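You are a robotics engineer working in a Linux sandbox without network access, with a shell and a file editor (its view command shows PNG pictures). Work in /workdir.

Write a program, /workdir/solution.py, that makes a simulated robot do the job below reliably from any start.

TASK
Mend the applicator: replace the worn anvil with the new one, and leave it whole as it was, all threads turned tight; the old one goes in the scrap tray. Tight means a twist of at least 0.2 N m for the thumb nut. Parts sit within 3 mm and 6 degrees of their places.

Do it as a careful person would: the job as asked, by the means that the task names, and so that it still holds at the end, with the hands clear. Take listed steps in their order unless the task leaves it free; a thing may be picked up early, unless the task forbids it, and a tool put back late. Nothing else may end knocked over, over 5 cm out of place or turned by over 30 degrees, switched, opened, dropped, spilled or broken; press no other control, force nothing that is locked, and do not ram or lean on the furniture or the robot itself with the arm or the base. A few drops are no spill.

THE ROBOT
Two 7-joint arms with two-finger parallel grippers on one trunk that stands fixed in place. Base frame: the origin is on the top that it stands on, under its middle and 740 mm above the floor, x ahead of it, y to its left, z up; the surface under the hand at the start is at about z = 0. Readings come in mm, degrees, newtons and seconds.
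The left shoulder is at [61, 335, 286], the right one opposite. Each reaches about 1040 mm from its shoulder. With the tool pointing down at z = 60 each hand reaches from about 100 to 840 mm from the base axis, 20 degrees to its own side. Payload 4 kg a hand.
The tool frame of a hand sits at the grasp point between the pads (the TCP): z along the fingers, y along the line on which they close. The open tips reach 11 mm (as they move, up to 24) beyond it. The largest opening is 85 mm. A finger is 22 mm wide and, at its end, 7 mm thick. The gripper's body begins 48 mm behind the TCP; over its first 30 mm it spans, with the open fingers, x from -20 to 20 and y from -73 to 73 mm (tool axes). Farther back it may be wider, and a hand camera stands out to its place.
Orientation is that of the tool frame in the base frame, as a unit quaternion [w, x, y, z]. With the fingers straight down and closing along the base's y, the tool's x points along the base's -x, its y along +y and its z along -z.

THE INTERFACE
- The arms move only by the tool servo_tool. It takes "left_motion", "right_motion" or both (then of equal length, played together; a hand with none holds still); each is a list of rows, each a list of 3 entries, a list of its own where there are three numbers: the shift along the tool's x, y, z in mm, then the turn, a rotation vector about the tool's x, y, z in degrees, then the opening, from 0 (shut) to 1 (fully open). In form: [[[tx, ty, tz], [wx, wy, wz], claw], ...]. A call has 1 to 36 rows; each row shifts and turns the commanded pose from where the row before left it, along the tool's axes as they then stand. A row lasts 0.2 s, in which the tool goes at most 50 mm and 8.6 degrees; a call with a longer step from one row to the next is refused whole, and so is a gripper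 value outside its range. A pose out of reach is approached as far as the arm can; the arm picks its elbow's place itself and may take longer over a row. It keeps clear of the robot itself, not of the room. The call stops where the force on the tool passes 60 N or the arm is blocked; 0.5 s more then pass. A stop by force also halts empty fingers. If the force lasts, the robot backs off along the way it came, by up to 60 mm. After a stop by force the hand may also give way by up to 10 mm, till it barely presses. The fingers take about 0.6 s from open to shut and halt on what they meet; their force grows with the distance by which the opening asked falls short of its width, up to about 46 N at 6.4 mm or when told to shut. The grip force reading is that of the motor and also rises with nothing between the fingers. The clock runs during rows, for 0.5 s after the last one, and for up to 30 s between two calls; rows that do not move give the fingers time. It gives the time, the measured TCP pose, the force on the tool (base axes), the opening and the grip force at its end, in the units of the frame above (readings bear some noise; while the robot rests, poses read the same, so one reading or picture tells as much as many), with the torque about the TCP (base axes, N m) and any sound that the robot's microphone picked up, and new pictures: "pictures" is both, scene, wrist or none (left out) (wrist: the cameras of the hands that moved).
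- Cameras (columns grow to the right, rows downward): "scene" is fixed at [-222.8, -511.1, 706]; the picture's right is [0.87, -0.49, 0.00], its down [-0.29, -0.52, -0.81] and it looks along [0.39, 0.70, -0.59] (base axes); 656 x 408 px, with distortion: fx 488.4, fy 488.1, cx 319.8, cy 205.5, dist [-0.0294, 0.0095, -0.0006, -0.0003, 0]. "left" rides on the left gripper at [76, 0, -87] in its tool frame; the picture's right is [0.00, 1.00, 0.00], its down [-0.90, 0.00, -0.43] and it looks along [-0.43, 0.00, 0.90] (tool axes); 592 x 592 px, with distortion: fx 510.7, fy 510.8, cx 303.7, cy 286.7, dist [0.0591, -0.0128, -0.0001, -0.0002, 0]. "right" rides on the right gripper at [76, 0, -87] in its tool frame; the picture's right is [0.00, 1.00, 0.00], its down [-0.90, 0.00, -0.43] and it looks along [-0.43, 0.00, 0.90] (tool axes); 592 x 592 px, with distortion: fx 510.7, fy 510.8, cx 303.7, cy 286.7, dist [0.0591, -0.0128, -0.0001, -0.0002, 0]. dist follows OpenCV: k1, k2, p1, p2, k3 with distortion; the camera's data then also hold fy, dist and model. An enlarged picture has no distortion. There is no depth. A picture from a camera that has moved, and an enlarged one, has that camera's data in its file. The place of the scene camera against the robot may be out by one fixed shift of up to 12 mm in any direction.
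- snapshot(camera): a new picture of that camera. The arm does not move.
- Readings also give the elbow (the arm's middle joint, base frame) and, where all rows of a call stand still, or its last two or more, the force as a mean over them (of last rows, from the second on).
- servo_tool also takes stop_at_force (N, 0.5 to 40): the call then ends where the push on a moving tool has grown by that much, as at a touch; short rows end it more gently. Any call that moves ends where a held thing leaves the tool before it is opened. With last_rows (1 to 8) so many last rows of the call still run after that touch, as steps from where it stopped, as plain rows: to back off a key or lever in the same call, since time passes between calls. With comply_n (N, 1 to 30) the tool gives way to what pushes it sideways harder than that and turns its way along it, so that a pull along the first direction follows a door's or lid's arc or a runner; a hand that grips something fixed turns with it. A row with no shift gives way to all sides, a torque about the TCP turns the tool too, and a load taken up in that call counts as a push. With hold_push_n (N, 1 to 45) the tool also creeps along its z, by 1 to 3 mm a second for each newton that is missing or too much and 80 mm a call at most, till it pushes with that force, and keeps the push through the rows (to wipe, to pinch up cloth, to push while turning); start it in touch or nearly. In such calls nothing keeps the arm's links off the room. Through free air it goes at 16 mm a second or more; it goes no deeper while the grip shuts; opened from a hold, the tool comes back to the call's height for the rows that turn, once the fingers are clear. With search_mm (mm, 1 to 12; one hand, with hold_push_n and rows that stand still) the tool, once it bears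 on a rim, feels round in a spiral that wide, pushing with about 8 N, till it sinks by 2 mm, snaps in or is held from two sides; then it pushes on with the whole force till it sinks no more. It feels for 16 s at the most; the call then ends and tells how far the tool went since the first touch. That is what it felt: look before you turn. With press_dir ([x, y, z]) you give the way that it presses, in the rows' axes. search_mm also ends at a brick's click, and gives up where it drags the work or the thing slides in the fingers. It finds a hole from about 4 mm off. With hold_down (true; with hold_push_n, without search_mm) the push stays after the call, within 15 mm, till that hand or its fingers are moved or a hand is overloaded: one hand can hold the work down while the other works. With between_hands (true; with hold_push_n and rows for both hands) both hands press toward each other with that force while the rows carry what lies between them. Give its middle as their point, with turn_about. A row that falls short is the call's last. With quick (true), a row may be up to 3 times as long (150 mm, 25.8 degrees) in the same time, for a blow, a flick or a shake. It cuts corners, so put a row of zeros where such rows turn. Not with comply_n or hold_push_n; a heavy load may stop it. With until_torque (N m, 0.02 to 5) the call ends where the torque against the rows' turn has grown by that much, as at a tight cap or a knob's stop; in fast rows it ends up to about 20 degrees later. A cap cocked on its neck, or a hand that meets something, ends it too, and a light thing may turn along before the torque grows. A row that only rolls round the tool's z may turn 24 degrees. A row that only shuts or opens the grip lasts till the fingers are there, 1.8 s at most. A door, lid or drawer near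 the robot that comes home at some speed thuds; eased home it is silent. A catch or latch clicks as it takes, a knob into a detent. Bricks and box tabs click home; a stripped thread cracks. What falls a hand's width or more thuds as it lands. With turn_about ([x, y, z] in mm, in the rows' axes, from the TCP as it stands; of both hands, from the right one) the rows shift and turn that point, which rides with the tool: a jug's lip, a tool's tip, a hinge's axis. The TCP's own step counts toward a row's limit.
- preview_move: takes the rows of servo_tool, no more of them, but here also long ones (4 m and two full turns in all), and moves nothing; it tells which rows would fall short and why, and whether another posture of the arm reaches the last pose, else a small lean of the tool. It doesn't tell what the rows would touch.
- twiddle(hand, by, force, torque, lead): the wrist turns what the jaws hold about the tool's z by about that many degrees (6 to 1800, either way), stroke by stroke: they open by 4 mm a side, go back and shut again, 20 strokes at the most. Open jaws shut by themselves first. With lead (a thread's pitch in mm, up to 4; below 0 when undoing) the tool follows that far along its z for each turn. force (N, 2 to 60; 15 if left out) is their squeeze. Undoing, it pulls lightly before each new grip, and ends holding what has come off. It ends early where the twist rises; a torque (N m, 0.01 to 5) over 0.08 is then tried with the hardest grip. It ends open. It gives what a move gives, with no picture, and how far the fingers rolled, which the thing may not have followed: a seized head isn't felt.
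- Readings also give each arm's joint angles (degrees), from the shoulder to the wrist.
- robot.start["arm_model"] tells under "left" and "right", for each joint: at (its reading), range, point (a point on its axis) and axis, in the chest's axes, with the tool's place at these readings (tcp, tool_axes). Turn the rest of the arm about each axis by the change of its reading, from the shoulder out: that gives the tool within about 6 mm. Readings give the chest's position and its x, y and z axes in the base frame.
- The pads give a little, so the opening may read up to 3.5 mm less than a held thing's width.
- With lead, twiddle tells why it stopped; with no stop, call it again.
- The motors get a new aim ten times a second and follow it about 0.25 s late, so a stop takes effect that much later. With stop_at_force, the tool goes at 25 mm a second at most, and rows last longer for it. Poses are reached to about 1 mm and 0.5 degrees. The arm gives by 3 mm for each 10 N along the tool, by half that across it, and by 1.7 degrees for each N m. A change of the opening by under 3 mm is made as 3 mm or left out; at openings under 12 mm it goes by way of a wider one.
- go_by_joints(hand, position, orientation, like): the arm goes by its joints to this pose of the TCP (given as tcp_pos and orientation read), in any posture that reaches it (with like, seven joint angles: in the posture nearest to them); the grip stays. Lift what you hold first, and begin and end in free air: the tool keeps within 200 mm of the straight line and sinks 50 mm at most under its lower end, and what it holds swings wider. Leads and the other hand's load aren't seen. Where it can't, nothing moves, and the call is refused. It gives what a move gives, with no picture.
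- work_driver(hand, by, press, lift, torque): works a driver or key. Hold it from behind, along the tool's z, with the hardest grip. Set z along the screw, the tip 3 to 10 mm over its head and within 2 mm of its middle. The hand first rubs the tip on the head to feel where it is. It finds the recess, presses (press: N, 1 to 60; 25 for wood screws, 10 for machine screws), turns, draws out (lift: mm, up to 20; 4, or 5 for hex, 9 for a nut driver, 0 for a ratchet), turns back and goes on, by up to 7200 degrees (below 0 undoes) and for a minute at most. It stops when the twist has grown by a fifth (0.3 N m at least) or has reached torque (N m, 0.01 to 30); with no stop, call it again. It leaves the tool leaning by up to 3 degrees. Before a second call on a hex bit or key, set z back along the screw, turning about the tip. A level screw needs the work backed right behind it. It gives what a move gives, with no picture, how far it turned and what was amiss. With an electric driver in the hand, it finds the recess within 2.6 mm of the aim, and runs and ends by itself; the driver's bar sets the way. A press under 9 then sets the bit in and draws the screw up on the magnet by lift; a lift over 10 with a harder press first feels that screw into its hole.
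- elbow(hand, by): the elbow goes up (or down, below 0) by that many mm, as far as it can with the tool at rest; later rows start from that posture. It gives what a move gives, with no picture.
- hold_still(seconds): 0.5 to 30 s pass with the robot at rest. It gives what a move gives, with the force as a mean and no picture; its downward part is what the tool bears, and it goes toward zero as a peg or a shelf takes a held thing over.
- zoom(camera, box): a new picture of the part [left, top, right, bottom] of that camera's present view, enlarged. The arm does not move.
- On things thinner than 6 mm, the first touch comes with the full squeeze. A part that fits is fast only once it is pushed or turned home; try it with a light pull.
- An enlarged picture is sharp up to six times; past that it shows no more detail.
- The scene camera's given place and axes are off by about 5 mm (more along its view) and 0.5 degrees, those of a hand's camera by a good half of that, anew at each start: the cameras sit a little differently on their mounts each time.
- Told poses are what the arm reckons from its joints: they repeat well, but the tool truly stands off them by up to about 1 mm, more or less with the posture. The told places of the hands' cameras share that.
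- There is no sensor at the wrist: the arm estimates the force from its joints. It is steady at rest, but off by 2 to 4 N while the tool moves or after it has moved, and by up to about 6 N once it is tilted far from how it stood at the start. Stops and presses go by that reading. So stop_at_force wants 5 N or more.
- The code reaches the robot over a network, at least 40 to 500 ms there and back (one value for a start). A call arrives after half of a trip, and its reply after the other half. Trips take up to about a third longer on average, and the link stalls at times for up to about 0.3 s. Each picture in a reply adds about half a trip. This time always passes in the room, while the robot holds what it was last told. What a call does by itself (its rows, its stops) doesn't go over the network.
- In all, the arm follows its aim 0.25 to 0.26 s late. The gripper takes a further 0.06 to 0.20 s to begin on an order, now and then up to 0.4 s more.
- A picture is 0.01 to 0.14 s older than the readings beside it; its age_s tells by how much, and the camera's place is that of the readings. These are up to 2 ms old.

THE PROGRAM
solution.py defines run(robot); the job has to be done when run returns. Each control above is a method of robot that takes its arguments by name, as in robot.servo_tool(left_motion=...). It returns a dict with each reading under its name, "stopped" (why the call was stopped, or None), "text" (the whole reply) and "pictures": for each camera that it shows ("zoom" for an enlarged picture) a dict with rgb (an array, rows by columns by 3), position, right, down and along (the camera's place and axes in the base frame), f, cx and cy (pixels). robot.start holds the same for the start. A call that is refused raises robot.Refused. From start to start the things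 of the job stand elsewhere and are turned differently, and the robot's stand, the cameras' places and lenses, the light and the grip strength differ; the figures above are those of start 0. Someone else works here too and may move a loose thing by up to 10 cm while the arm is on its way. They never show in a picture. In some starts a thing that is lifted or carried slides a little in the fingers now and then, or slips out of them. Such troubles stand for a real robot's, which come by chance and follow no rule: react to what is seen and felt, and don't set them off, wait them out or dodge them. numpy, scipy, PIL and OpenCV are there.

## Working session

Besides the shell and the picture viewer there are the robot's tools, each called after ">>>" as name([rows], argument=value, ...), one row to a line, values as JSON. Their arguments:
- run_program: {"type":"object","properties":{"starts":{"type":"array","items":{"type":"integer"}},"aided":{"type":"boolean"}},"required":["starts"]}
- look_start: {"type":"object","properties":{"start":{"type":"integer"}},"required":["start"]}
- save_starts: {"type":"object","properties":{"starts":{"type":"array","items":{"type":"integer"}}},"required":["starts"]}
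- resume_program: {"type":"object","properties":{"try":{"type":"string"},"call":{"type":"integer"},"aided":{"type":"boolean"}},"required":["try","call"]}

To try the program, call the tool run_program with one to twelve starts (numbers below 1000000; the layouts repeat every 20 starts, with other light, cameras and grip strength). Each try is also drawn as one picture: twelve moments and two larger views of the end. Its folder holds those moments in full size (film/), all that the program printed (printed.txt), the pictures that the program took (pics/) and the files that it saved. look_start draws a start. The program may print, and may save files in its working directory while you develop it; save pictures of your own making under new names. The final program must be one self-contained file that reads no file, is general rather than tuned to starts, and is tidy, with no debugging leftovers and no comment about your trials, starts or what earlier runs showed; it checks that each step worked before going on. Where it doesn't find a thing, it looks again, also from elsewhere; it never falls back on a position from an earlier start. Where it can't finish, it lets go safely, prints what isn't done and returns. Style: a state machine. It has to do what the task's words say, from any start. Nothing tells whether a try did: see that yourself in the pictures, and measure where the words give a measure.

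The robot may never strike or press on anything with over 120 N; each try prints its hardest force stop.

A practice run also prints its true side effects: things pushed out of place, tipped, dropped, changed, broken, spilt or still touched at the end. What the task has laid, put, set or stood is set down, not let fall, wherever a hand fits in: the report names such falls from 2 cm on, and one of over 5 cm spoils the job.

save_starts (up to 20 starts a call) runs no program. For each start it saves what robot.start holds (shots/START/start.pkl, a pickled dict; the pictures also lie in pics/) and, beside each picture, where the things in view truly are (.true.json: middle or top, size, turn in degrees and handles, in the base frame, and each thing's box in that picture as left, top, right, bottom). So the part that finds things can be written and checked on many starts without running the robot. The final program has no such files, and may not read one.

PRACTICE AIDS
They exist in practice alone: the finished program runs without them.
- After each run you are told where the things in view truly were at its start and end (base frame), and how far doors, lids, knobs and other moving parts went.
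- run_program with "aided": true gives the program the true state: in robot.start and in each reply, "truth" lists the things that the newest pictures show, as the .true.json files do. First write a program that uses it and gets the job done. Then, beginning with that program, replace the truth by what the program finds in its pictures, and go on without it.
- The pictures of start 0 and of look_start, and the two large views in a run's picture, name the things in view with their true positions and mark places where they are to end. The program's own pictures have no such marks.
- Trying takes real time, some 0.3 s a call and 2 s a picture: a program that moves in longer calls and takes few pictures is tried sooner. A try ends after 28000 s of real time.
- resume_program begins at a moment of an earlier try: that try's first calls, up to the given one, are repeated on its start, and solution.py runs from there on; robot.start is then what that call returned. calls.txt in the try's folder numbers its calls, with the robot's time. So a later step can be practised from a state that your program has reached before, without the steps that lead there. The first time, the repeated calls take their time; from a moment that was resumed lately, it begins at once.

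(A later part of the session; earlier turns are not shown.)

```bash
cd /workdir && cat src/00_head.py src/10_geometry.py src/20_pictures.py
```

```text
import dataclasses
import functools
import itertools

import cv2
import numpy as np
from scipy.spatial.transform import Rotation
# ---------------------------------------------------------------- geometry

UP = np.array([0.0, 0.0, 1.0])


def rotation(axis, degrees):
    axis = np.eye(3)["xyz".index(axis)] if isinstance(axis, str) else unit(axis)
    return Rotation.from_rotvec(np.radians(degrees) * axis).as_matrix()


def unit(v):
    v = np.asarray(v, float)
    return v / np.maximum(np.linalg.norm(v, axis=-1, keepdims=True), 1e-9)


def angle_between(a, b):
    return float(np.degrees(np.arccos(np.clip(unit(a) @ unit(b), -1, 1))))


def heading(v):
    return float(np.degrees(np.arctan2(v[1], v[0])))


def wrapped(degrees, period=360.0):
    return (degrees + period / 2) % period - period / 2


class Pose:
    """A place and an orientation; a @ b is the pose b, given in the frame a."""

    def __init__(self, p=(0, 0, 0), R=np.eye(3)):
        self.p, self.R = np.array(p, float), np.array(R, float)

    def __matmul__(self, other):
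        return Pose(self.p + self.R @ other.p, self.R @ other.R)

    def inverse(self):
        return Pose(-self.R.T @ self.p, self.R.T)

    def points(self, local):
        return np.asarray(local, float) @ self.R.T + self.p

    def shifted(self, by):
        return Pose(self.p + by, self.R)

    def raised(self, by):
        return self.shifted(by * UP)

    def spun(self, degrees):
        """Turned about the vertical through its own origin."""
        return Pose(self.p, rotation("z", degrees) @ self.R)

    def turn_to(self, other):
        """The rotation vector, in degrees and own axes, that leads to the other orientation."""
        return Rotation.from_matrix(self.R.T @ other.R).as_rotvec(degrees=True)

    def gap_to(self, other):
        return np.linalg.norm(other.p - self.p), np.linalg.norm(self.turn_to(other))


class Solid:
    """A convex body between two anticlockwise outlines, less its holes.

    `top` is the colour of its level faces and `side` that of the others. The edges of a body
    that is not `exact` are not measured: it only hides things and takes up room.
    """

    def __init__(self, low, high, top, side=None, holes=(), exact=True):
        self.low, self.high = np.array(low, float), np.array(high, float)
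        self.top, self.side, self.holes, self.exact = top, side or top, holes, exact
        self.round = len(self.low) > 12
        sides = unit(np.cross(np.roll(self.low, -1, 0) - self.low, self.high - self.low))
        cap = unit(np.cross(self.high[1] - self.high[0], self.high[2] - self.high[1]))
        base = unit(np.cross(self.low[2] - self.low[1], self.low[1] - self.low[0]))
        self.normals = np.vstack([sides, cap, base])
        self.offsets = np.sum(self.normals * np.vstack([self.low, self.high[0], self.low[0]]), 1)
        self.corners = np.vstack([self.low, self.high])
        self.middle = self.corners.mean(0)
        self.radius = np.linalg.norm(self.corners - self.middle, axis=1).max()

    def moved(self, pose):
        return Solid(pose.points(self.low), pose.points(self.high), self.top, self.side,
                     [hole.moved(pose) for hole in self.holes], self.exact)

    def distance(self, points):
        """How far each point is outside, at the least. Holes count as open at the top."""
        outside = np.max(points @ self.normals.T - self.offsets, 1)
        for hole in self.holes:
            walls = np.delete(points @ hole.normals.T - hole.offsets, -2, 1)
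            outside = np.maximum(outside, -walls.max(1))
        return outside

    def span(self, origin, rays):
        """Where unit rays enter and leave the full body, and through which faces."""
        slope = rays @ self.normals.T
        slope[np.abs(slope) < 1e-9] = 1e-9
        reach = (self.offsets - self.normals @ origin) / slope
        enter, leave = np.where(slope < 0, reach, -np.inf), np.where(slope > 0, reach, np.inf)
        return enter.max(1), leave.min(1), enter.argmax(1), leave.argmin(1)

    def hit(self, origin, rays):
        """The distance along each ray to the surface (inf for a miss) and the normal there."""
        near, far, face, _ = self.span(origin, rays)
        normal = self.normals[face]
        for hole in self.holes:
            enter, leave, _, wall = hole.span(origin, rays)
            inside = (enter <= near + 1e-3) & (near < leave)
            near = np.where(inside, leave, near)
            normal[inside] = -hole.normals[wall[inside]]
        return np.where((near < far - 1e-3) & (near > 0), near, np.inf), normal

    def edges(self, spacing):
        """Rows of point, tangent and the normals of the two faces, along every edge."""
        rows, count = [], len(self.low)
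        for k in range(count):
            after = (k + 1) % count
            creases = [(self.low[k], self.low[after], 0), (self.high[k], self.high[after], 0),
                       (self.low[k], self.high[k], self.round)]
            for a, b, smooth in creases:
                n = max(1, round(np.linalg.norm(b - a) / spacing))
                points = a + np.outer((np.arange(n) + 0.5) / n, b - a)
                rest = np.r_[unit(b - a), smooth * self.normals[k - 1], smooth * self.normals[k]]
                rows.append(np.hstack([points, np.tile(rest, (n, 1))]))
        return np.vstack(rows + [hole.edges(spacing) for hole in self.holes])

    def outline(self, spacing):
        """Points along the outer edges, corners included."""
        step = 2 if self.round else 1
        bare = Solid(self.low[::step], self.high[::step], self.top)
        return np.vstack([bare.corners, bare.edges(spacing)[:, :3]])


def rectangle(x, y, z):
    return [(x[0], y[0], z), (x[1], y[0], z), (x[1], y[1], z), (x[0], y[1], z)]


def about(half, middle=0.0):
    return middle - half, middle + half


def box(x, y, z, top="any", **more):
    return Solid(rectangle(x, y, z[0]), rectangle(x, y, z[1]), top, **more)


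def disc(radius, z, top="any", at=(0, 0), **more):
    angles = np.linspace(0, 2 * np.pi, 28, endpoint=False)
    ring = np.c_[np.cos(angles), np.sin(angles)] * radius * 1.003 + at
    return Solid(*(np.c_[ring, np.full(len(ring), level)] for level in z), top, **more)


class Shape:
    """The solids of one rigid thing, in its own frame; the hand keeps `berth` mm from it."""

    def __init__(self, *solids, spacing=1.5, berth=6):
        self.solids, self.berth = solids, berth
        self.outline = np.vstack([s.outline(10) for s in solids])
        self.colours = {COLOUR[name] for s in solids for name in (s.top, s.side)}
        self.edges = np.vstack([s.edges(spacing) for s in solids if s.exact] + [np.zeros((0, 12))])
        self.corners = np.vstack([s.corners for s in solids])
        self.middle = (self.corners.min(0) + self.corners.max(0)) / 2
        self.radius = np.linalg.norm(self.corners - self.middle, axis=1).max()


class Body:
    """A shape at a pose in the base frame."""

    def __init__(self, shape, pose):
        self.shape, self.pose = shape, pose

    @property
    def middle(self):
        return self.pose.points(self.shape.middle)


def trace(bodies, origin, rays):
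    """For unit rays from one point: the distance, body, colour and normal of what each meets."""
    distance, which = np.full(len(rays), np.inf), np.full(len(rays), -1)
    colour, normal = np.full(len(rays), -1), np.zeros((len(rays), 3))
    for index, body in enumerate(bodies):
        start, local = body.pose.inverse().points(origin), rays @ body.pose.R
        for solid in body.shape.solids:
            toward = solid.middle - start
            near = np.flatnonzero(toward @ toward - (local @ toward) ** 2 < solid.radius ** 2)
            reach, facing = solid.hit(start, local[near])
            closer = reach < distance[near]
            near, facing = near[closer], facing[closer] @ body.pose.R.T
            distance[near], which[near], normal[near] = reach[closer], index, facing
            colour[near] = np.where(facing[:, 2] > 0.75, COLOUR[solid.top], COLOUR[solid.side])
    return distance, which, colour, normal
# ---------------------------------------------------------------- pictures

# Ranges of log(red / green), log(blue / green) and log brightness against the bench top.
TINTS = {
    "any": [(-9, 9), (-9, 9), (-9, 9)],
    "bench": [(-0.27, -0.15), (0.12, 0.27), (-0.9, 0.6)],
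    "steel": [(-0.03, 0.09), (-0.11, 0.03), (-0.7, 0.8)],
    "green": [(-1.3, -0.5), (-0.8, -0.22), (-1.6, 0.1)],
    "brass": [(0.15, 0.36), (-1.2, -0.62), (-1.3, 0.5)],
    "dark": [(-0.2, 0.18), (-0.2, 0.17), (-3, -0.75)],
    "red": [(0.9, 2.5), (-0.35, 0.3), (-2, 0.2)],
    "brown": [(0.25, 0.7), (-0.6, -0.22), (-2.2, -0.2)],
    "white": [(0.0, 0.1), (-0.11, 0.02), (0.35, 2)],
}
COLOUR = {name: index for index, name in enumerate(TINTS)}
TINT_RANGES = np.array(list(TINTS.values()), np.float32)
TINT_SLACK = np.array([0.05, 0.06, 0.15], np.float32)
BENCH_RGB = np.array([0.81, 1.01, 1.23], np.float32)


def tint_of(rgb):
    level = np.log(rgb + 0.06)
    return np.stack([level[..., 0] - level[..., 1], level[..., 2] - level[..., 1],
                     level.mean(-1)], -1)


def likeness(tint, colour):
    """From 0 to 1: how well the tints suit a colour, or each its own colour."""
    ranges = TINT_RANGES[colour]
    outside = np.maximum(0, np.maximum(ranges[..., 0] - tint, tint - ranges[..., 1]))
    return np.exp(-0.5 * np.sum((outside / TINT_SLACK) ** 2, -1))


class Camera:
    """What is learnt of the hand camera: its error of place and the gain of its colours."""

    def __init__(self):
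        self.error, self.gain = Pose(), np.full(3, 1 / 90, np.float32)

    def balance(self, views):
        """Sets the gain so that the blue bench top has its known colour."""
        rgb = np.vstack([view.raw[::4, ::4].reshape(-1, 3) for view in views])
        blue = (rgb[:, 2] > 1.2 * rgb[:, 0]) & (rgb[:, 2] > 1.05 * rgb[:, 1]) & (rgb[:, 1] > 40)
        if blue.mean() > 0.02:
            self.gain = BENCH_RGB / np.median(rgb[blue], 0)


class View:
    """One picture, free of distortion, with the bodies that were in the hand at the time."""

    def __init__(self, picture, camera, near_bodies=()):
        self.camera, self.near_bodies = camera, list(near_bodies)
        self.f, self.centre = picture["f"], np.array([picture["cx"], picture["cy"]])
        self.told = Pose(picture["position"], Rotation.from_matrix(
            np.c_[picture["right"], picture["down"], picture["along"]]).as_matrix())
        self.raw = cv2.GaussianBlur(picture["rgb"].astype(np.float32), (0, 0), 0.8)
        self.size = np.array(self.raw.shape[1::-1])

    @property
    def pose(self):
        return self.told @ self.camera.error

    def project(self, points):
        local = self.pose.inverse().points(points)
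        depth = np.maximum(local[..., 2:], 1.0)
        return self.f * local[..., :2] / depth + self.centre, depth[..., 0]

    def rays(self, pixels):
        flat = (np.asarray(pixels, float) - self.centre) / self.f
        return unit(np.concatenate([flat, np.ones_like(flat[..., :1])], -1)) @ self.pose.R.T

    def on_level(self, pixels, height):
        rays, eye = self.rays(pixels), self.pose.p
        return eye + rays * (height - eye[2]) / np.minimum(rays[..., 2:], -0.05)

    def shows(self, pixels, border=4):
        return np.all((pixels > border) & (pixels < self.size - 1 - border), -1)

    def colours(self, pixels):
        """The balanced colours at a two-dimensional array of pixels."""
        return cv2.remap(self.raw, pixels.astype(np.float32), None, cv2.INTER_LINEAR,
                         borderMode=cv2.BORDER_REPLICATE) * self.camera.gain


class Edges:
    """The visible edge points of a body in one view, and the picture's edges near each."""

    CANDIDATES = 4

    def __init__(self, view, body, others, reach_mm):
        self.view = view
        rows, eye = body.shape.edges, view.pose.p
        points = body.pose.points(rows[:, :3])
        along, before, after = (rows[:, k:k + 3] @ body.pose.R.T for k in (3, 6, 9))
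        pixels, depth = view.project(points)
        outline = np.sum(before * (points - eye), 1) * np.sum(after * (points - eye), 1) <= 0
        along = view.project(points + along)[0] - pixels
        keep = outline & view.shows(pixels) & (np.linalg.norm(along, axis=1) > 0.25 * view.f / depth)
        points, pixels, depth, along = points[keep], pixels[keep], depth[keep], unit(along[keep])
        across = along[:, ::-1] * [1, -1]
        scene = [body] + [b for b in [*others, *view.near_bodies] if b is not body]
        keep, sides = self._visible(scene, points, pixels, across)
        self.points, self.pixels, self.across = points[keep], pixels[keep], across[keep]
        self.count, self.scale = len(self.points), view.f / depth[keep]
        moved = view.project(self.points[:, None] + 0.1 * np.eye(3))[0] - self.pixels[:, None]
        self.gradient = np.sum(moved * self.across[:, None], 2) / 0.1
        self.offsets = self.strengths = np.zeros((0, self.CANDIDATES))
        if self.count:
            reach = int(np.clip(reach_mm * np.median(self.scale), 4, 70))
            self._measure(along[keep], sides[:, keep], reach)

    def _visible(self, scene, points, pixels, across):
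        """Which points part two unlike surfaces in plain sight, and the colours of those."""
        view, eye = self.view, self.view.pose.p
        rays = view.rays(np.vstack([pixels - 2 * across, pixels + 2 * across]))
        distance, which, colour, normal = (a.reshape(2, len(points), *a.shape[1:])
                                           for a in trace(scene, eye, rays))
        behind = np.minimum(distance, 1e4) - np.linalg.norm(points - eye, axis=1)
        slack = 1 + 6 * np.linalg.norm(points - eye, axis=1) / view.f
        own = (which == 0) & (np.abs(behind) < slack)
        unlike = ((colour[0] != colour[1]) | (np.sum(normal[0] * normal[1], 1) < 0.85)
                  | (behind.max(0) > 2 * slack))
        return own.any(0) & (behind.min(0) > -slack) & unlike, np.maximum(colour, 0)

    def _measure(self, along, sides, reach):
        """Finds the strongest steps of the right colours across each point."""
        steps = np.arange(-reach - 3, reach + 4)
        line = self.pixels[:, None] + steps[:, None] * self.across[:, None]
        spread = 0.4 * self.scale[:, None] * along
        profile = np.mean([self.view.colours(line + k * spread[:, None]) for k in (-1, 0, 1)], 0)
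        slope = np.linalg.norm(profile[:, 2:] - profile[:, :-2], axis=2)
        lower, middle, upper = slope[:, 1:-3], slope[:, 2:-2], slope[:, 3:-1]
        contrast = middle / (profile[:, 3:-3].mean(2) + 0.3)
        tint = tint_of(profile)
        suits = ((0.1 + 0.9 * likeness(tint[:, :-6], sides[0][:, None]))
                 * (0.1 + 0.9 * likeness(tint[:, 6:], sides[1][:, None])))
        peak = (middle >= lower) & (middle > upper) & self.view.shows(line[:, 3:-3])
        strength = peak * suits * contrast ** 2 / (contrast ** 2 + 0.09 ** 2)
        offset = steps[3:-3] + 0.5 * (upper - lower) / np.maximum(2 * middle - lower - upper, 1e-6)
        best = np.argsort(-strength, 1)[:, :self.CANDIDATES]
        self.strengths = np.take_along_axis(strength, best, 1)
        self.offsets = np.where(self.strengths > 0, np.take_along_axis(offset, best, 1), 0)

    def by_motion(self, frame):
        """Pixels of shift for each mm along, and each degree about, the axes of a frame."""
        turn = np.radians(np.cross(self.points - frame.p, self.gradient))
        return np.hstack([self.gradient @ frame.R, turn @ frame.R])


def motion(values):
    return Pose(values[:3], Rotation.from_rotvec(values[3:], degrees=True).as_matrix())


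def align(edges, slopes, so_far, search):
    """The change of parameters that lays the edges on the pictures', and the share that then fit.

    Parameters count in units of their expected spread; `so_far` is how far they have gone.
    """
    offsets, strengths = (np.vstack([getattr(e, name) for e in edges])
                          for name in ("offsets", "strengths"))
    grain = np.maximum(0.9, 0.22 * np.concatenate([e.scale for e in edges]))[:, None]

    def merit(guesses, blur, every=1):
        miss = (offsets[::every] - (guesses @ slopes[::every].T)[..., None]) / (blur * grain[::every])
        match = np.max(strengths[::every] * np.exp(-0.5 * miss ** 2), -1)
        return every * np.log(match + 0.1).sum(-1) - 4 * np.sum((guesses + so_far) ** 2, -1)

    def descend(guess, blurs):
        for blur in blurs:
            miss = (offsets - (slopes @ guess)[:, None]) / (blur * grain)
            match = strengths * np.exp(-0.5 * miss ** 2)
            mass = match.sum(1) + 1e-9
            weighted = slopes.T * mass / (mass + 0.1) / (2 * blur * grain[:, 0]) ** 2
            guess = np.linalg.solve(weighted @ slopes + np.eye(len(guess)),
                                    weighted @ (np.sum(match * offsets, 1) / mass) - so_far)
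        return guess

    fine = [2, 2, 1.5, 1.5, 1, 1, 1, 1]
    found = [descend(0 * so_far, fine)]
    if search:
        guesses = np.random.default_rng(0).normal(size=(1200, len(so_far))) - so_far
        ranks = np.argsort(-merit(guesses, 5, 1 + len(slopes) // 300))
        found += [descend(guess, [6, 5, 4, 4, 3, 3] + fine) for guess in guesses[ranks[:8]]]
    best = found[np.argmax(merit(np.array(found), 1))]
    miss = (offsets - (slopes @ best)[:, None]) / (1.5 * grain)
    return best, float(np.mean(np.max(strengths * np.exp(-0.5 * miss ** 2), 1)))


def fit(views, body, others, spread, axes=Pose()):
    """Moves the body till its edges suit the views; gives the share of them that do, 0 to 1.

    `spread` is how far it may be off, in mm along and degrees about the given axes.
    """
    spread, so_far, support = np.array(spread, float), np.zeros(6), 0.0
    widest = 1 + 2.5 * spread[:3].max() + 1.5 * np.radians(spread[3:].max()) * body.shape.radius
    for reach in (widest, min(widest, 3), 1.5):
        frame = Pose(body.middle, axes.R)
        edges = [Edges(view, body, others, reach) for view in views]
        if sum(e.count for e in edges) < 20:
            return 0.0
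        slopes = np.vstack([e.by_motion(frame) for e in edges]) * spread
        found, support = align(edges, slopes, so_far, search=reach == widest)
        body.pose = frame @ motion(found * spread) @ frame.inverse() @ body.pose
        so_far += found
    return support


def agreement(views, body, others):
    """From 0 to 1: how well the worst suited of the body's colours shows where it should."""
    scores = {}
    for view in views:
        corners = view.project(body.pose.points(body.shape.corners))[0].clip(0, view.size - 1)
        grid = np.stack(np.meshgrid(*np.linspace(corners.min(0), corners.max(0), 70).T), -1)
        scene = [body] + [b for b in [*others, *view.near_bodies] if b is not body]
        _, which, colour, _ = trace(scene, view.pose.p, view.rays(grid.reshape(-1, 2)))
        tint = tint_of(view.colours(grid)).reshape(-1, 3)
        for c in body.shape.colours - {COLOUR["any"]}:
            scores.setdefault(c, []).extend(likeness(tint[(which == 0) & (colour == c)], c))
    return min((float(np.mean(values)) for values in scores.values() if len(values) > 40), default=0.0)


def calibrate(views, body, finger_views):
    """Finds the camera's error of place, from the fingers and from a body on the bench that is
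    seen from several sides. Gives the share of edges that then fit."""
    camera, seen = views[0].camera, [Body(body.shape, body.pose) for _ in views]
    camera.error = Pose()
    for view, trial in zip(views, seen):
        fit([view], trial, [], (4, 4, 4, 0.2, 0.2, 2))
    # From each side, the body seems to stand off its true place by the camera's error.
    slopes = np.vstack([np.c_[np.eye(3, 2), -view.told.R] for view in views])
    x, y, *shift = np.linalg.lstsq(slopes, np.concatenate([b.pose.p for b in seen]), rcond=None)[0]
    camera.error = Pose(shift)
    body.pose = Pose((x, y, 0), rotation("z", heading(sum(b.pose.R[:, 0] for b in seen))))
    spread, so_far = np.array([2, 2, 2, 0.4, 0.4, 0.4, 3, 3, 1, 0.02, 0.02, 1]), np.zeros(12)
    for reach in (4, 2.5, 1.5):
        frame = Pose(body.middle)
        edges = [Edges(view, body, [], reach) for view in views]
        slopes = [np.hstack([-e.by_motion(e.view.pose), e.by_motion(frame)]) for e in edges]
        for view in finger_views:
            edges.append(Edges(view, view.near_bodies[0], [], reach))
            slopes.append(np.pad(-edges[-1].by_motion(view.pose), ((0, 0), (0, 6))))
        found, support = align(edges, np.vstack(slopes) * spread, so_far, search=reach > 3)
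        camera.error = camera.error @ motion((found * spread)[:6])
        body.pose = frame @ motion((found * spread)[6:]) @ frame.inverse() @ body.pose
        so_far += found
    return support
```

```bash
cd /workdir && cat src/30_shapes.py src/40_search.py
```

```text
# ---------------------------------------------------------------- shapes, in mm

def plate_shape(thickness, window, top, side):
    z = (0, thickness)
    eyes = [disc(13.4, z, top, (0, y), side=side, holes=[disc(4.5, z, at=(0, y))]) for y in (-54, 54)]
    return Shape(box(about(16), about(47), z, top, side=side,
                     holes=[box(about(window), about(window), z)]), *eyes)


def anvil_shape(top, side, band):
    post = about(6.75)
    roof = Solid(rectangle(post, post, 35.6), rectangle(about(5.85), about(2), 43), top, side)
    return Shape(box(about(8), about(12), (0, 11.3), top, side=side),
                 box(post, post, (11.3, 31.3), side),
                 box(about(6.95), about(6.95), (31.3, 35.6), band), roof, spacing=1)


def tip_reach(opening):
    """How far the finger tips stand beyond the tool's origin."""
    return 24.3 - 13.3 * (max(opening - 10, 0) / 75) ** 2.3


@functools.cache
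def fingers_shape(opening):
    """The fingers as the hand camera sees them."""
    tip, solids = tip_reach(opening) - 4.45, []
    for side in (-1, 1):
        def out(inner, outer):
            return sorted((side * (opening / 2 + inner), side * (opening / 2 + outer)))
        pad = (tip - 33.7, tip)
        solids += [box(about(11), out(0, 1.5), pad, "dark"), box(about(11), out(1.5, 6.5), pad),
                   box(about(8), out(6.5, 16), (tip - 38, tip - 1), "dark", exact=False),
                   Solid(rectangle(about(18), out(-4, 55), tip - 80),
                         rectangle(about(13), out(3, 23), tip - 35), "dark", exact=False)]
    return Shape(*solids, spacing=1)


@functools.cache
def hand_points(opening):
    """Points all over the fingers, gripper, camera and wrist, for finding room."""
    tip, half = tip_reach(opening), opening / 2
    solids = [Solid(rectangle(about(13), about(max(66, half + 31)), -68),
                    rectangle(about(13), about(half + 32), tip - 49), "any"),
              box(about(20), about(half + 22), (-80, tip - 42)), disc(38, (-135, -76)),
              box((40, 100), about(48), (-120, -72)), disc(48, (-340, -135))]
    for side in (-1, 1):
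        solids += [box(about(11), sorted((side * half, side * (half + 7))), (tip - 38, tip)),
                   box(about(9), sorted((side * half, side * (half + 16))), (tip - 38, tip - 6))]
    return np.vstack([solid.outline(10 if solid.radius < 60 else 25) for solid in solids])


FRAME = Shape(
    box(about(54.7), about(79.6), (8, 24.1), "green"),
    box((-38.1, -5.9), about(70.1), (24.1, 40), "steel", side="any",
        holes=[box(about(9.4, -22), about(13.4), (28, 40))]),
    box((6.6, 49.2), about(24.3), (24.1, 98.2), "green", holes=[box(about(12.7, 27.9), about(15.7), (40, 98.2))]),
    *(disc(3.8, (40, 71.2), "steel", (-22, y), side="any") for y in (-54, 54)),
    *(disc(3.85, (24.1, 24.8), "steel", (x, y), side="any") for x in (-46.1, 46.1) for y in (-70.2, 70.2)),
    box((15, 40.3), (-48.6, -24.3), (48, 72.5), "dark", exact=False),
    box(about(8, 28), (-68, -48.6), (52, 68), exact=False))
NEST = Shape(
    box(about(82), about(114), (0, 8), "steel", side="any", exact=False),
    *(box(sorted((i * a, i * 64)), sorted((j * b, j * 89)), (8, 20), exact=False)
      for i in (-1, 1) for j in (-1, 1) for a, b in ((56, 48), (24, 81))))
KEEPER = plate_shape(10, 8.5, "dark", "dark")
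GUIDE = plate_shape(8, 9.6, "brass", "any")
NEW_ANVIL = anvil_shape("steel", "any", "green")
WORN_ANVIL = anvil_shape("brown", "brown", "red")
NUT = Shape(disc(12.8, (9.5, 21), "dark", holes=[disc(4.25, (9.5, 21))]), disc(7.4, (0, 9.5)), spacing=1)
RAM = Shape(
    box(about(10), about(13), (3.5, 54), "steel", side="any"),
    Solid(rectangle(about(8), about(11), 0), rectangle(about(10), about(13), 3.5), "any", exact=False),
    box((-58, 16), about(15), (54, 63), "steel", side="any"),
    box((-54, -46), about(8.4), (29.6, 54), "dark", exact=False),
    disc(18, (64.4, 72.8), "brass", (-12, 0)),
    disc(8.9, (72.8, 92), "steel", (-12, 0), side="any"))
TRAY = Shape(box(about(58), about(73), (0, 40), "red", holes=[box(about(47), about(62), (6, 40))]), spacing=3)
LEAFLET = Shape(Solid(rectangle((0, 193), about(210), 0), rectangle((140, 150), about(210), 265),
                      "any", exact=False), berth=15)
TRUNK = Body(Shape(
    disc(47, (0, 70), exact=False), box((-100, 71), about(27.5), (86, 105), exact=False),
    Solid(rectangle(about(22), about(22), 115), rectangle(about(22, -200), about(22), 700), "any", exact=False),
    *(disc(50, (0, 400), at=(60, y), exact=False) for y in (-330, 330)), berth=3), Pose())

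# Where each part sits in the frame, whose x runs from the anvil to the tower.
SEATS = {"anvil": Pose((-22, 0, 28)), "keeper": Pose((-22, 0, 40)), "guide": Pose((-22, 0, 50)),
         "far nut": Pose((-22, 54, 58)), "near nut": Pose((-22, -54, 58)), "ram": Pose((28, 0, 46))}
APPLICATOR = Shape(*FRAME.solids, *(
    solid.moved(SEATS[seat]) for seat, shape in
    (("keeper", KEEPER), ("guide", GUIDE), ("far nut", NUT), ("near nut", NUT), ("ram", RAM))
    for solid in shape.solids), spacing=2)
# ---------------------------------------------------------------- searching the bench

CELL = 3.0
GRID_CORNER, GRID_SIZE = np.array([-240.0, -540.0]), np.array([310, 390])


def cells_of(points):
    """The row and column of the map of the bench under each point."""
    index = np.clip(np.round((points[..., :2] - GRID_CORNER) / CELL), 0, GRID_SIZE - 1).astype(int)
    return index[..., 0], index[..., 1]


class Ground:
    """Where the bench top has been seen bare, and its outline."""

    def __init__(self, views):
        rows, columns = np.indices(GRID_SIZE)
        points = np.stack([rows * CELL + GRID_CORNER[0], columns * CELL + GRID_CORNER[1], 0 * rows], -1)
        bare = np.zeros(GRID_SIZE, np.uint8)
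        for view in views:
            pixels = view.project(points)[0]
            bare |= view.shows(pixels) & (likeness(tint_of(view.colours(pixels)), COLOUR["bench"]) > 0.3)
        bare = cv2.morphologyEx(bare, cv2.MORPH_OPEN, np.ones((5, 5)))
        self.bare = cv2.morphologyEx(bare, cv2.MORPH_CLOSE, np.ones((5, 5))) > 0
        self.bench = np.zeros(GRID_SIZE, np.uint8)
        if bare.any():
            cv2.fillConvexPoly(self.bench, cv2.convexHull(cv2.findNonZero(bare)), 1)
        self.bench = cv2.erode(self.bench, np.ones((7, 7)))


class Evidence:
    """A coarse copy of a view: how far each cell speaks for a colour and against what is known."""

    def __init__(self, view, shape, known, ground):
        self.view, self.shape = view, shape
        depth = view.project(view.on_level(view.size / 2, shape.middle[2]))[1]
        self.step = max(1.5, shape.radius / 20 * view.f / depth)
        count = (view.size / self.step).astype(int)
        self.grid = np.stack(np.meshgrid(*map(np.arange, count)), -1) * self.step
        tint = tint_of(view.colours(self.grid))
        rays = view.rays(self.grid.reshape(-1, 2))
        distance, which, colour, _ = (a.reshape(*count[::-1], -1)[..., 0]
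                                      for a in trace([*known, *view.near_bodies], view.pose.p, rays))
        height = view.pose.p[2] + np.where(which < 0, 1e4, distance) * rays[:, 2].reshape(which.shape)
        on_bench = ground.bench[cells_of(view.on_level(self.grid, 0))] > 0
        self.open = np.where(which < 0, on_bench, height < 45)
        expected = likeness(tint, np.where(which < 0, COLOUR["bench"], colour))
        expected = cv2.dilate(expected * (which >= 0), np.ones((3, 3))).clip(expected)
        self.odds = {}
        for c in shape.colours:
            suits = 0.7 if c == COLOUR["any"] else likeness(tint, c)
            self.odds[c] = (self.open * np.log((suits + 0.1) / (expected + 0.1))).astype(np.float32)

    def blobs(self, count=4):
        """The cells round which most of the shape's colours lie unexplained."""
        mass = np.max([odds for c, odds in self.odds.items() if c != COLOUR["any"]], 0).clip(0)
        mass = cv2.GaussianBlur(mass, (0, 0), 7)
        peaks = np.argwhere((mass >= cv2.dilate(mass, np.ones((15, 15)))) & (mass > 0.08))
        return sorted(peaks[:, ::-1], key=lambda cell: -mass[cell[1], cell[0]])[:count]

    def match(self, cell, rest, spins):
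        """The mean odds and the pose of the best way to lay the shape, so resting, near a cell."""
        view, half, margin = self.view, 24, 40
        middle = rest.points(self.shape.middle)
        place = view.on_level(cell * self.step, middle[2])
        window = np.stack(np.meshgrid(*[np.arange(-half, half + 1)] * 2), -1)
        rays = view.rays((cell + window.reshape(-1, 2)) * self.step)
        crops = {c: np.pad(odds, margin)[cell[1]:cell[1] + 2 * margin + 1, cell[0]:cell[0] + 2 * margin + 1]
                 for c, odds in self.odds.items()}
        best = (-np.inf, None)
        for spin in spins:
            pose = Pose(place, rotation("z", spin)) @ rest.shifted(-middle)
            colour = trace([Body(self.shape, pose)], view.pose.p, rays)[2].reshape(window.shape[:2])
            score = sum(cv2.matchTemplate(crop, np.float32(colour == c), cv2.TM_CCORR)
                        for c, crop in crops.items())
            _, top, _, shift = cv2.minMaxLoc(score)
            if top > best[0]:
                found = view.on_level((cell + shift - (margin - half)) * self.step, middle[2])
                best = (top, pose.shifted(found - place), np.sum(colour >= 0))
        return best[0] / max(best[2], 1), best[1]


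def candidates(views, shape, rests, period, known, ground):
    """Likely poses of a shape that rests on the bench, as (odds, pose, view), the best first."""
    found = []
    for view in views:
        evidence = Evidence(view, shape, known, ground)
        for cell, rest in itertools.product(evidence.blobs(), rests):
            upright = rest.R[2, 2] ** 2 > 0.99
            spins = np.arange(0, period if upright else 360, 10)
            found.append((*evidence.match(cell, rest, spins), view))
    return sorted(found, key=lambda entry: -entry[0])


def find_leaflet(views):
    """The leaning leaflet, from the white margin of its board against the bench; or None."""
    across, up = np.linspace(-200, 200, 21), np.linspace(0.04, 0.8, 12)
    slope = np.array([140, 0, 265])
    sides = [[slope * t + (0, side * y, 0) for t in up for side in (-1, 1)] for y in (205, 222)]
    inside = np.vstack([[slope * 0.02 + (0, y, 0) for y in across], sides[0]])
    outside = np.vstack([[(-10, y, 0) for y in across], sides[1]])
    points, sign = np.vstack([inside, outside]), np.repeat([1, -1], [len(inside), len(outside)])
    maps = []
    for view in views:
        grid = np.stack(np.meshgrid(*(np.arange(0, n, 2) for n in view.size)), -1)
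        tint = tint_of(view.colours(grid))
        hidden = trace([TRUNK, *view.near_bodies], view.pose.p, view.rays(grid.reshape(-1, 2)))[1] >= 0
        white = likeness(tint, COLOUR["white"]) - likeness(tint, COLOUR["bench"])
        maps.append(np.where(hidden.reshape(white.shape), 0, white).astype(np.float32))

    def merit(guesses, blur):
        turned = Rotation.from_euler("z", guesses[:, 2:], degrees=True).as_matrix()
        placed = points @ turned.transpose(0, 2, 1) + (guesses * [1, 1, 0])[:, None]
        total = np.zeros(len(guesses))
        for view, white in zip(views, maps):
            pixels = view.project(placed)[0]
            value = cv2.remap(cv2.GaussianBlur(white, (0, 0), blur), np.float32(pixels / 2), None,
                              cv2.INTER_LINEAR)
            total += np.sum(value * sign * view.shows(pixels), 1)
        return total

    random = np.random.default_rng(0)
    guesses = random.uniform([150, -300, -60], [620, 600, 60], (30000, 3))
    for blur in (5, 3, 2, 1.5, 1):
        best = guesses[np.argsort(-merit(guesses, blur))[:150]]
        guesses = np.repeat(best, 30, 0) + random.normal(size=(4500, 3)) * [2, 6, 0.8] * blur
    if merit(best[:1], 1)[0] < 15:
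        return None
    return Body(LEAFLET, Pose(best[0] * [1, 1, 0], rotation("z", best[0, 2])))
```

```bash
cd /workdir && cat src/50_arm.py src/60_planning.py
```

```text
# ---------------------------------------------------------------- the arm

SHOULDER = np.array([60.0, -330.0, 286.0])
DOWN = np.diag([-1.0, 1.0, -1.0])
WIDEST = 85.0


class Setback(Exception):
    """A step did not work out; the message says what was seen or felt."""


def downward(place, yaw):
    """The tool pointing down; at yaw 0 its camera is on the -x side."""
    return Pose(place, rotation("z", yaw) @ DOWN)


def wrist_of(pose):
    """The wrist's place, seen from the shoulder."""
    return pose.points([0, 0, -310]) - SHOULDER


def coordinates(pose):
    """Place, tilt and yaw of the tool, the yaw counted the way that the wrist can wind."""
    tilt = unit(np.cross(-UP, pose.R[:, 2])) * angle_between(-UP, pose.R[:, 2])
    level = Rotation.from_rotvec(-tilt, degrees=True).as_matrix() @ pose.R @ DOWN
    relaxed = heading(wrist_of(pose)) - 180
    return np.r_[pose.p, tilt[:2], relaxed + wrapped(heading(level[:, 0]) - relaxed)]


def glide(poses, step=45.0, turn=8.0):
    """Poses at even steps from the first of these through all the others."""
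    steps = [poses[0]]
    for a, b in itertools.pairwise(map(coordinates, poses)):
        count = 1 + int(max(np.linalg.norm((b - a)[:3]) / step, np.linalg.norm((b - a)[3:]) / turn))
        for c in np.linspace(a, b, count + 1)[1:]:
            tilt = Rotation.from_rotvec([c[3], c[4], 0], degrees=True).as_matrix()
            steps.append(Pose(c[:3], tilt @ downward(c[:3], c[5]).R))
    return steps


def rows_through(poses, opening):
    return [[a.inverse().points(b.p).tolist(), a.turn_to(b).tolist(), opening / WIDEST]
            for a, b in itertools.pairwise(poses)]


def pose_in(reading, hand="right"):
    w, x, y, z = reading[hand + "_orientation"]
    return Pose(reading[hand + "_tcp_pos"], Rotation.from_quat([x, y, z, w]).as_matrix())


class Arm:
    """The right arm with its gripper and camera. `aim` is the pose that it was last sent to."""

    def __init__(self, robot):
        self.robot, self.reading = robot, robot.start
        self.aim, self.opening = pose_in(robot.start), WIDEST
        self.camera, self.lens = Camera(), robot.start["pictures"]["right"]
        self.mounts = [self.aim.inverse() @ View(self.lens, self.camera).told]

    @property
    def mount(self):
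        turns = Rotation.from_matrix([m.R for m in self.mounts])
        return Pose(np.mean([m.p for m in self.mounts], 0), turns.mean().as_matrix())

    @property
    def width(self):
        return self.reading["right_gripper_width"]

    def reaches(self, poses):
        """Whether the arm can go through these poses from where it stands."""
        rows = rows_through(glide([self.aim, *poses], 400, 45), self.opening)
        try:
            return "every row is in reach" in self.robot.preview_move(right_motion=rows)["text"]
        except self.robot.Refused:
            return False

    def send(self, rows, **stops):
        """Plays rows; gives the reason if they were stopped."""
        for first in range(0, len(rows), 36):
            self.reading = self.robot.servo_tool(right_motion=rows[first:first + 36], **stops)
            if self.reading["stopped"]:
                self.aim = pose_in(self.reading)
                return self.reading["stopped"]
            for shift, turn, _ in rows[first:first + 36]:
                self.aim = self.aim @ motion(np.r_[shift, turn])
        distance, angle = self.aim.gap_to(pose_in(self.reading))
        if distance > 6 or angle > 4:
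            self.aim = pose_in(self.reading)
            return f"the tool fell short by {distance:.0f} mm and {angle:.0f} degrees"
        return None

    def move(self, *poses, step=45.0):
        """Goes through the poses, in what should be free air."""
        stopped = self.send(rows_through(glide([self.aim, *poses, poses[-1]], step), self.opening))
        if stopped:
            raise Setback(stopped)

    def feel(self, pose, force, slack=1.0):
        """Goes slowly toward the pose till it bears on something; gives the mm that are left.

        The force reading may stop it in free air, so a stop counts only within `slack` of the
        pose, or where a second try gets no farther.
        """
        left = np.linalg.norm(pose.p - self.aim.p)
        for _ in range(6):
            rows = rows_through(glide([self.aim, pose], 5), self.opening)
            stopped = self.send(rows, stop_at_force=force)
            if stopped and "force" not in stopped:
                raise Setback(stopped)
            before, left = left, np.linalg.norm(pose.p - self.aim.p)
            if left < slack or left > before - 0.7:
                break
        return left

    def twist(self, strokes, step=13.0, **stops):
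        """Plays strokes of (opening, mm up, degrees anticlockwise); says whether a stop was met."""
        rows = []
        for self.opening, rise, turn in strokes:
            count, claw = int(np.ceil(abs(turn) / step)), self.opening / WIDEST
            rows += [[[0, 0, 0], [0, 0, 0], claw], [[0, 0, -float(rise)], [0, 0, 0], claw]]
            rows += [[[0, 0, 0], [0, 0, -float(turn) / count], claw] for _ in range(count)]
        stopped = self.send(rows, **stops)
        if stopped and not stops:
            raise Setback(stopped)
        return bool(stopped)

    def lift_elbow(self):
        """Brings the elbow back up if it has drifted to the side, where it might meet the room."""
        across = unit(np.cross(UP, wrist_of(self.aim)))
        if abs((self.reading["right_elbow"] - SHOULDER) @ across) > 110:
            self.reading = self.robot.elbow(hand="right", by=300)

    def grip(self, opening):
        self.opening = opening
        self.send(rows_through([self.aim, self.aim], opening))

    def look(self, point=None, half=None):
        """A picture of all that the camera sees, or of so many mm round a point."""
        size = self.lens["rgb"].shape[0] - 1
        middle, reach = np.full(2, size / 2), size / 2
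        if point is not None:
            local = (self.aim @ self.mount @ self.camera.error).inverse().points(point)
            reach = np.clip(self.lens["f"] * half / local[2], size / 11, reach)
            middle = self.lens["f"] * local[:2] / local[2] + (self.lens["cx"], self.lens["cy"])
        middle = np.clip(middle, reach, size - reach)
        part = [int(v) for v in (*(middle - reach), *(middle + reach))]
        view = View(self.robot.zoom(camera="right", box=part)["pictures"]["zoom"], self.camera)
        self.mounts.append(pose_in(self.reading).inverse() @ view.told)
        self.aim = view.told @ self.mount.inverse()
        view.near_bodies = [Body(fingers_shape(round(self.width)), self.aim)]
        return view

    def look_at_fingers(self):
        self.grip(26)
        view = self.look(self.aim.p, 33)
        self.grip(WIDEST)
        return view

    def stow_other_arm(self):
        """Swings the left arm out to its own side, clear of the work."""
        start = pose_in(self.robot.start, "left")
        rise = rows_through(glide([start, start.raised(120)]), WIDEST)
        stopped = self.robot.servo_tool(left_motion=rise)["stopped"]
        x, y, z, w = Rotation.from_matrix(downward((0, 0, 0), 30).R).as_quat().tolist()
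        stopped = stopped or self.robot.go_by_joints(
            hand="left", position=[60, 850, 395], orientation=[w, x, y, z],
            like=[-90, 30, 0, 50, 0, 100, -120])["stopped"]
        if stopped:
            raise Setback(f"the left arm did not get out of the way: {stopped}")
# ---------------------------------------------------------------- parts, grasps and room

PITCH = 1.25
HOVER = Pose((0, 0, -45))


@dataclasses.dataclass
class Kind:
    """How one sort of part is handled."""

    shape: Shape
    width: float  # where the pads hold it
    opening: float  # of the jaws on their way in
    grasps: list  # tool poses, in the part's frame, that have room at its seat
    period: int  # degrees after which it looks the same
    mouth: float  # height in the frame at which it comes free of its seat
    rest: Pose = Pose()  # how it stands on the bench


def anvil_kind(shape):
    grasps = [Pose((0, 0, 29), rotation("y", -lean)) @ downward((0, 0, 16), yaw)
              for lean in (0, 15, 30, 22) for yaw in (0, 180)]
    return Kind(shape, 13.8, 30, grasps, 180, 40)


def plate_kind(shape):
    return Kind(shape, 32, 39, [downward((0, -41, 25.7), -90)], 180, 71.2)


NUT_KIND = Kind(NUT, 25.6, 33, [downward((0, 0, 33), yaw) for yaw in (-150, -180, -120, -210)], 15, 71.2)
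RAM_KIND = Kind(RAM, 17.8, 38, [downward((-12, 0, 98), yaw) for yaw in (-90, -270)], 360, 98.2,
                Pose((0, 0, 3.3), rotation("y", -32)))
KINDS = {"worn anvil": anvil_kind(WORN_ANVIL), "new anvil": anvil_kind(NEW_ANVIL),
         "keeper": plate_kind(KEEPER), "guide": plate_kind(GUIDE),
         "far nut": NUT_KIND, "near nut": NUT_KIND, "ram": RAM_KIND}


class Part(Body):
    """A part of the applicator; `where` is "seat", "bench", "hand" or "tray"."""

    def __init__(self, name, pose, where):
        self.name, self.kind, self.where, self.grasp = name, KINDS[name], where, None
        self.seat = SEATS["anvil" if "anvil" in name else name]
        super().__init__(self.kind.shape, pose)


def in_easy_reach(tool, winding=158):
    """Whether the arm is neither folded nor stretched, nor its wrist wound by more than so much."""
    wrist = wrist_of(tool)
    return (np.hypot(*wrist[:2]) > 272 and np.linalg.norm(wrist) < 715
            and abs(coordinates(tool)[5] - heading(wrist) + 180) < winding)


class Room:
    """The free space among some bodies, above the bench."""

    def __init__(self, bodies):
        self.solids = [solid.moved(body.pose) for body in bodies for solid in body.shape.solids]
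        self.berths = np.array([body.shape.berth for body in bodies for _ in body.shape.solids])
        self.bounds = np.array([(s.corners.min(0), s.corners.max(0)) for s in self.solids])

    def clears(self, poses, points, spare=0.0):
        """Whether points that ride with the tool keep their distance at each of its poses."""
        for pose in poses:
            placed = pose.points(points)
            gaps = np.maximum(self.bounds[:, 0] - placed.max(0), placed.min(0) - self.bounds[:, 1])
            near = np.flatnonzero(gaps.max(1) < self.berths + spare)
            if placed[:, 2].min() < 0 or any(
                    self.solids[k].distance(placed).min() < self.berths[k] + spare for k in near):
                return False
        return True

    def admits(self, tool, opening):
        """Whether the open hand can come down to this pose, the last part along its fingers."""
        hover = tool @ HOVER
        return in_easy_reach(tool) and self.clears(
            [*glide([tool, hover], 16), hover.raised(25), hover.raised(50)], hand_points(opening))

    def footprints(self):
        """The cells of the map that have something on them or over them."""
        taken = np.zeros(GRID_SIZE, np.uint8)
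        for solid in self.solids:
            cv2.fillConvexPoly(taken, cv2.convexHull(np.int32(cells_of(solid.corners)[::-1]).T.copy()), 1)
        return taken > 0


def parking_places(part, free, near, shunned):
    """Poses on the free cells of the map, the best first: near a point, with room round them,
    and apart from the shunned bodies, to which the hand has yet to go."""
    slack = cv2.distanceTransform(np.uint8(free), cv2.DIST_L2, 5) * CELL
    spots = np.argwhere(slack[::4, ::4] > 15) * 4 * CELL + GRID_CORNER
    places = []
    for yaw in range(-180, 180, 15 if part.kind.period > 15 else 45):
        rest = Pose(R=rotation("z", yaw)) @ part.kind.rest
        rest = rest.shifted(-rest.points(part.shape.middle) * [1, 1, 0])
        outline = rest.points(part.shape.outline)
        points = spots[:, None] + outline[:, :2]
        room = slack[cells_of(points)].min(1)
        cost = np.linalg.norm(spots - near[:2], axis=1) + 0.4 * abs(yaw) + 8 * np.maximum(0, 25 - room)
        for body in shunned:
            gap = np.linalg.norm(points - body.middle[:2], axis=2).min(1) - body.shape.radius
            cost += 10 * np.maximum(0, 20 + outline[:, 2].max() / 2 - gap)
        places += [(cost[k], rest, spots[k]) for k in np.flatnonzero(room >= 10)]
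    return (rest.shifted([*spot, 0]) for _, rest, spot in sorted(places, key=lambda place: place[0]))


def tray_places(tray):
    """Poses of an anvil on the tray's floor, those nearest to its middle first."""
    spots = sorted(itertools.product((0, -10, 10, -20, 20), (0, -12, 12, -24, 24, -35, 35)),
                   key=np.linalg.norm)
    return [tray.pose @ Pose((*spot, 6), rotation("z", yaw)) for spot in spots for yaw in range(0, 360, 15)]
```

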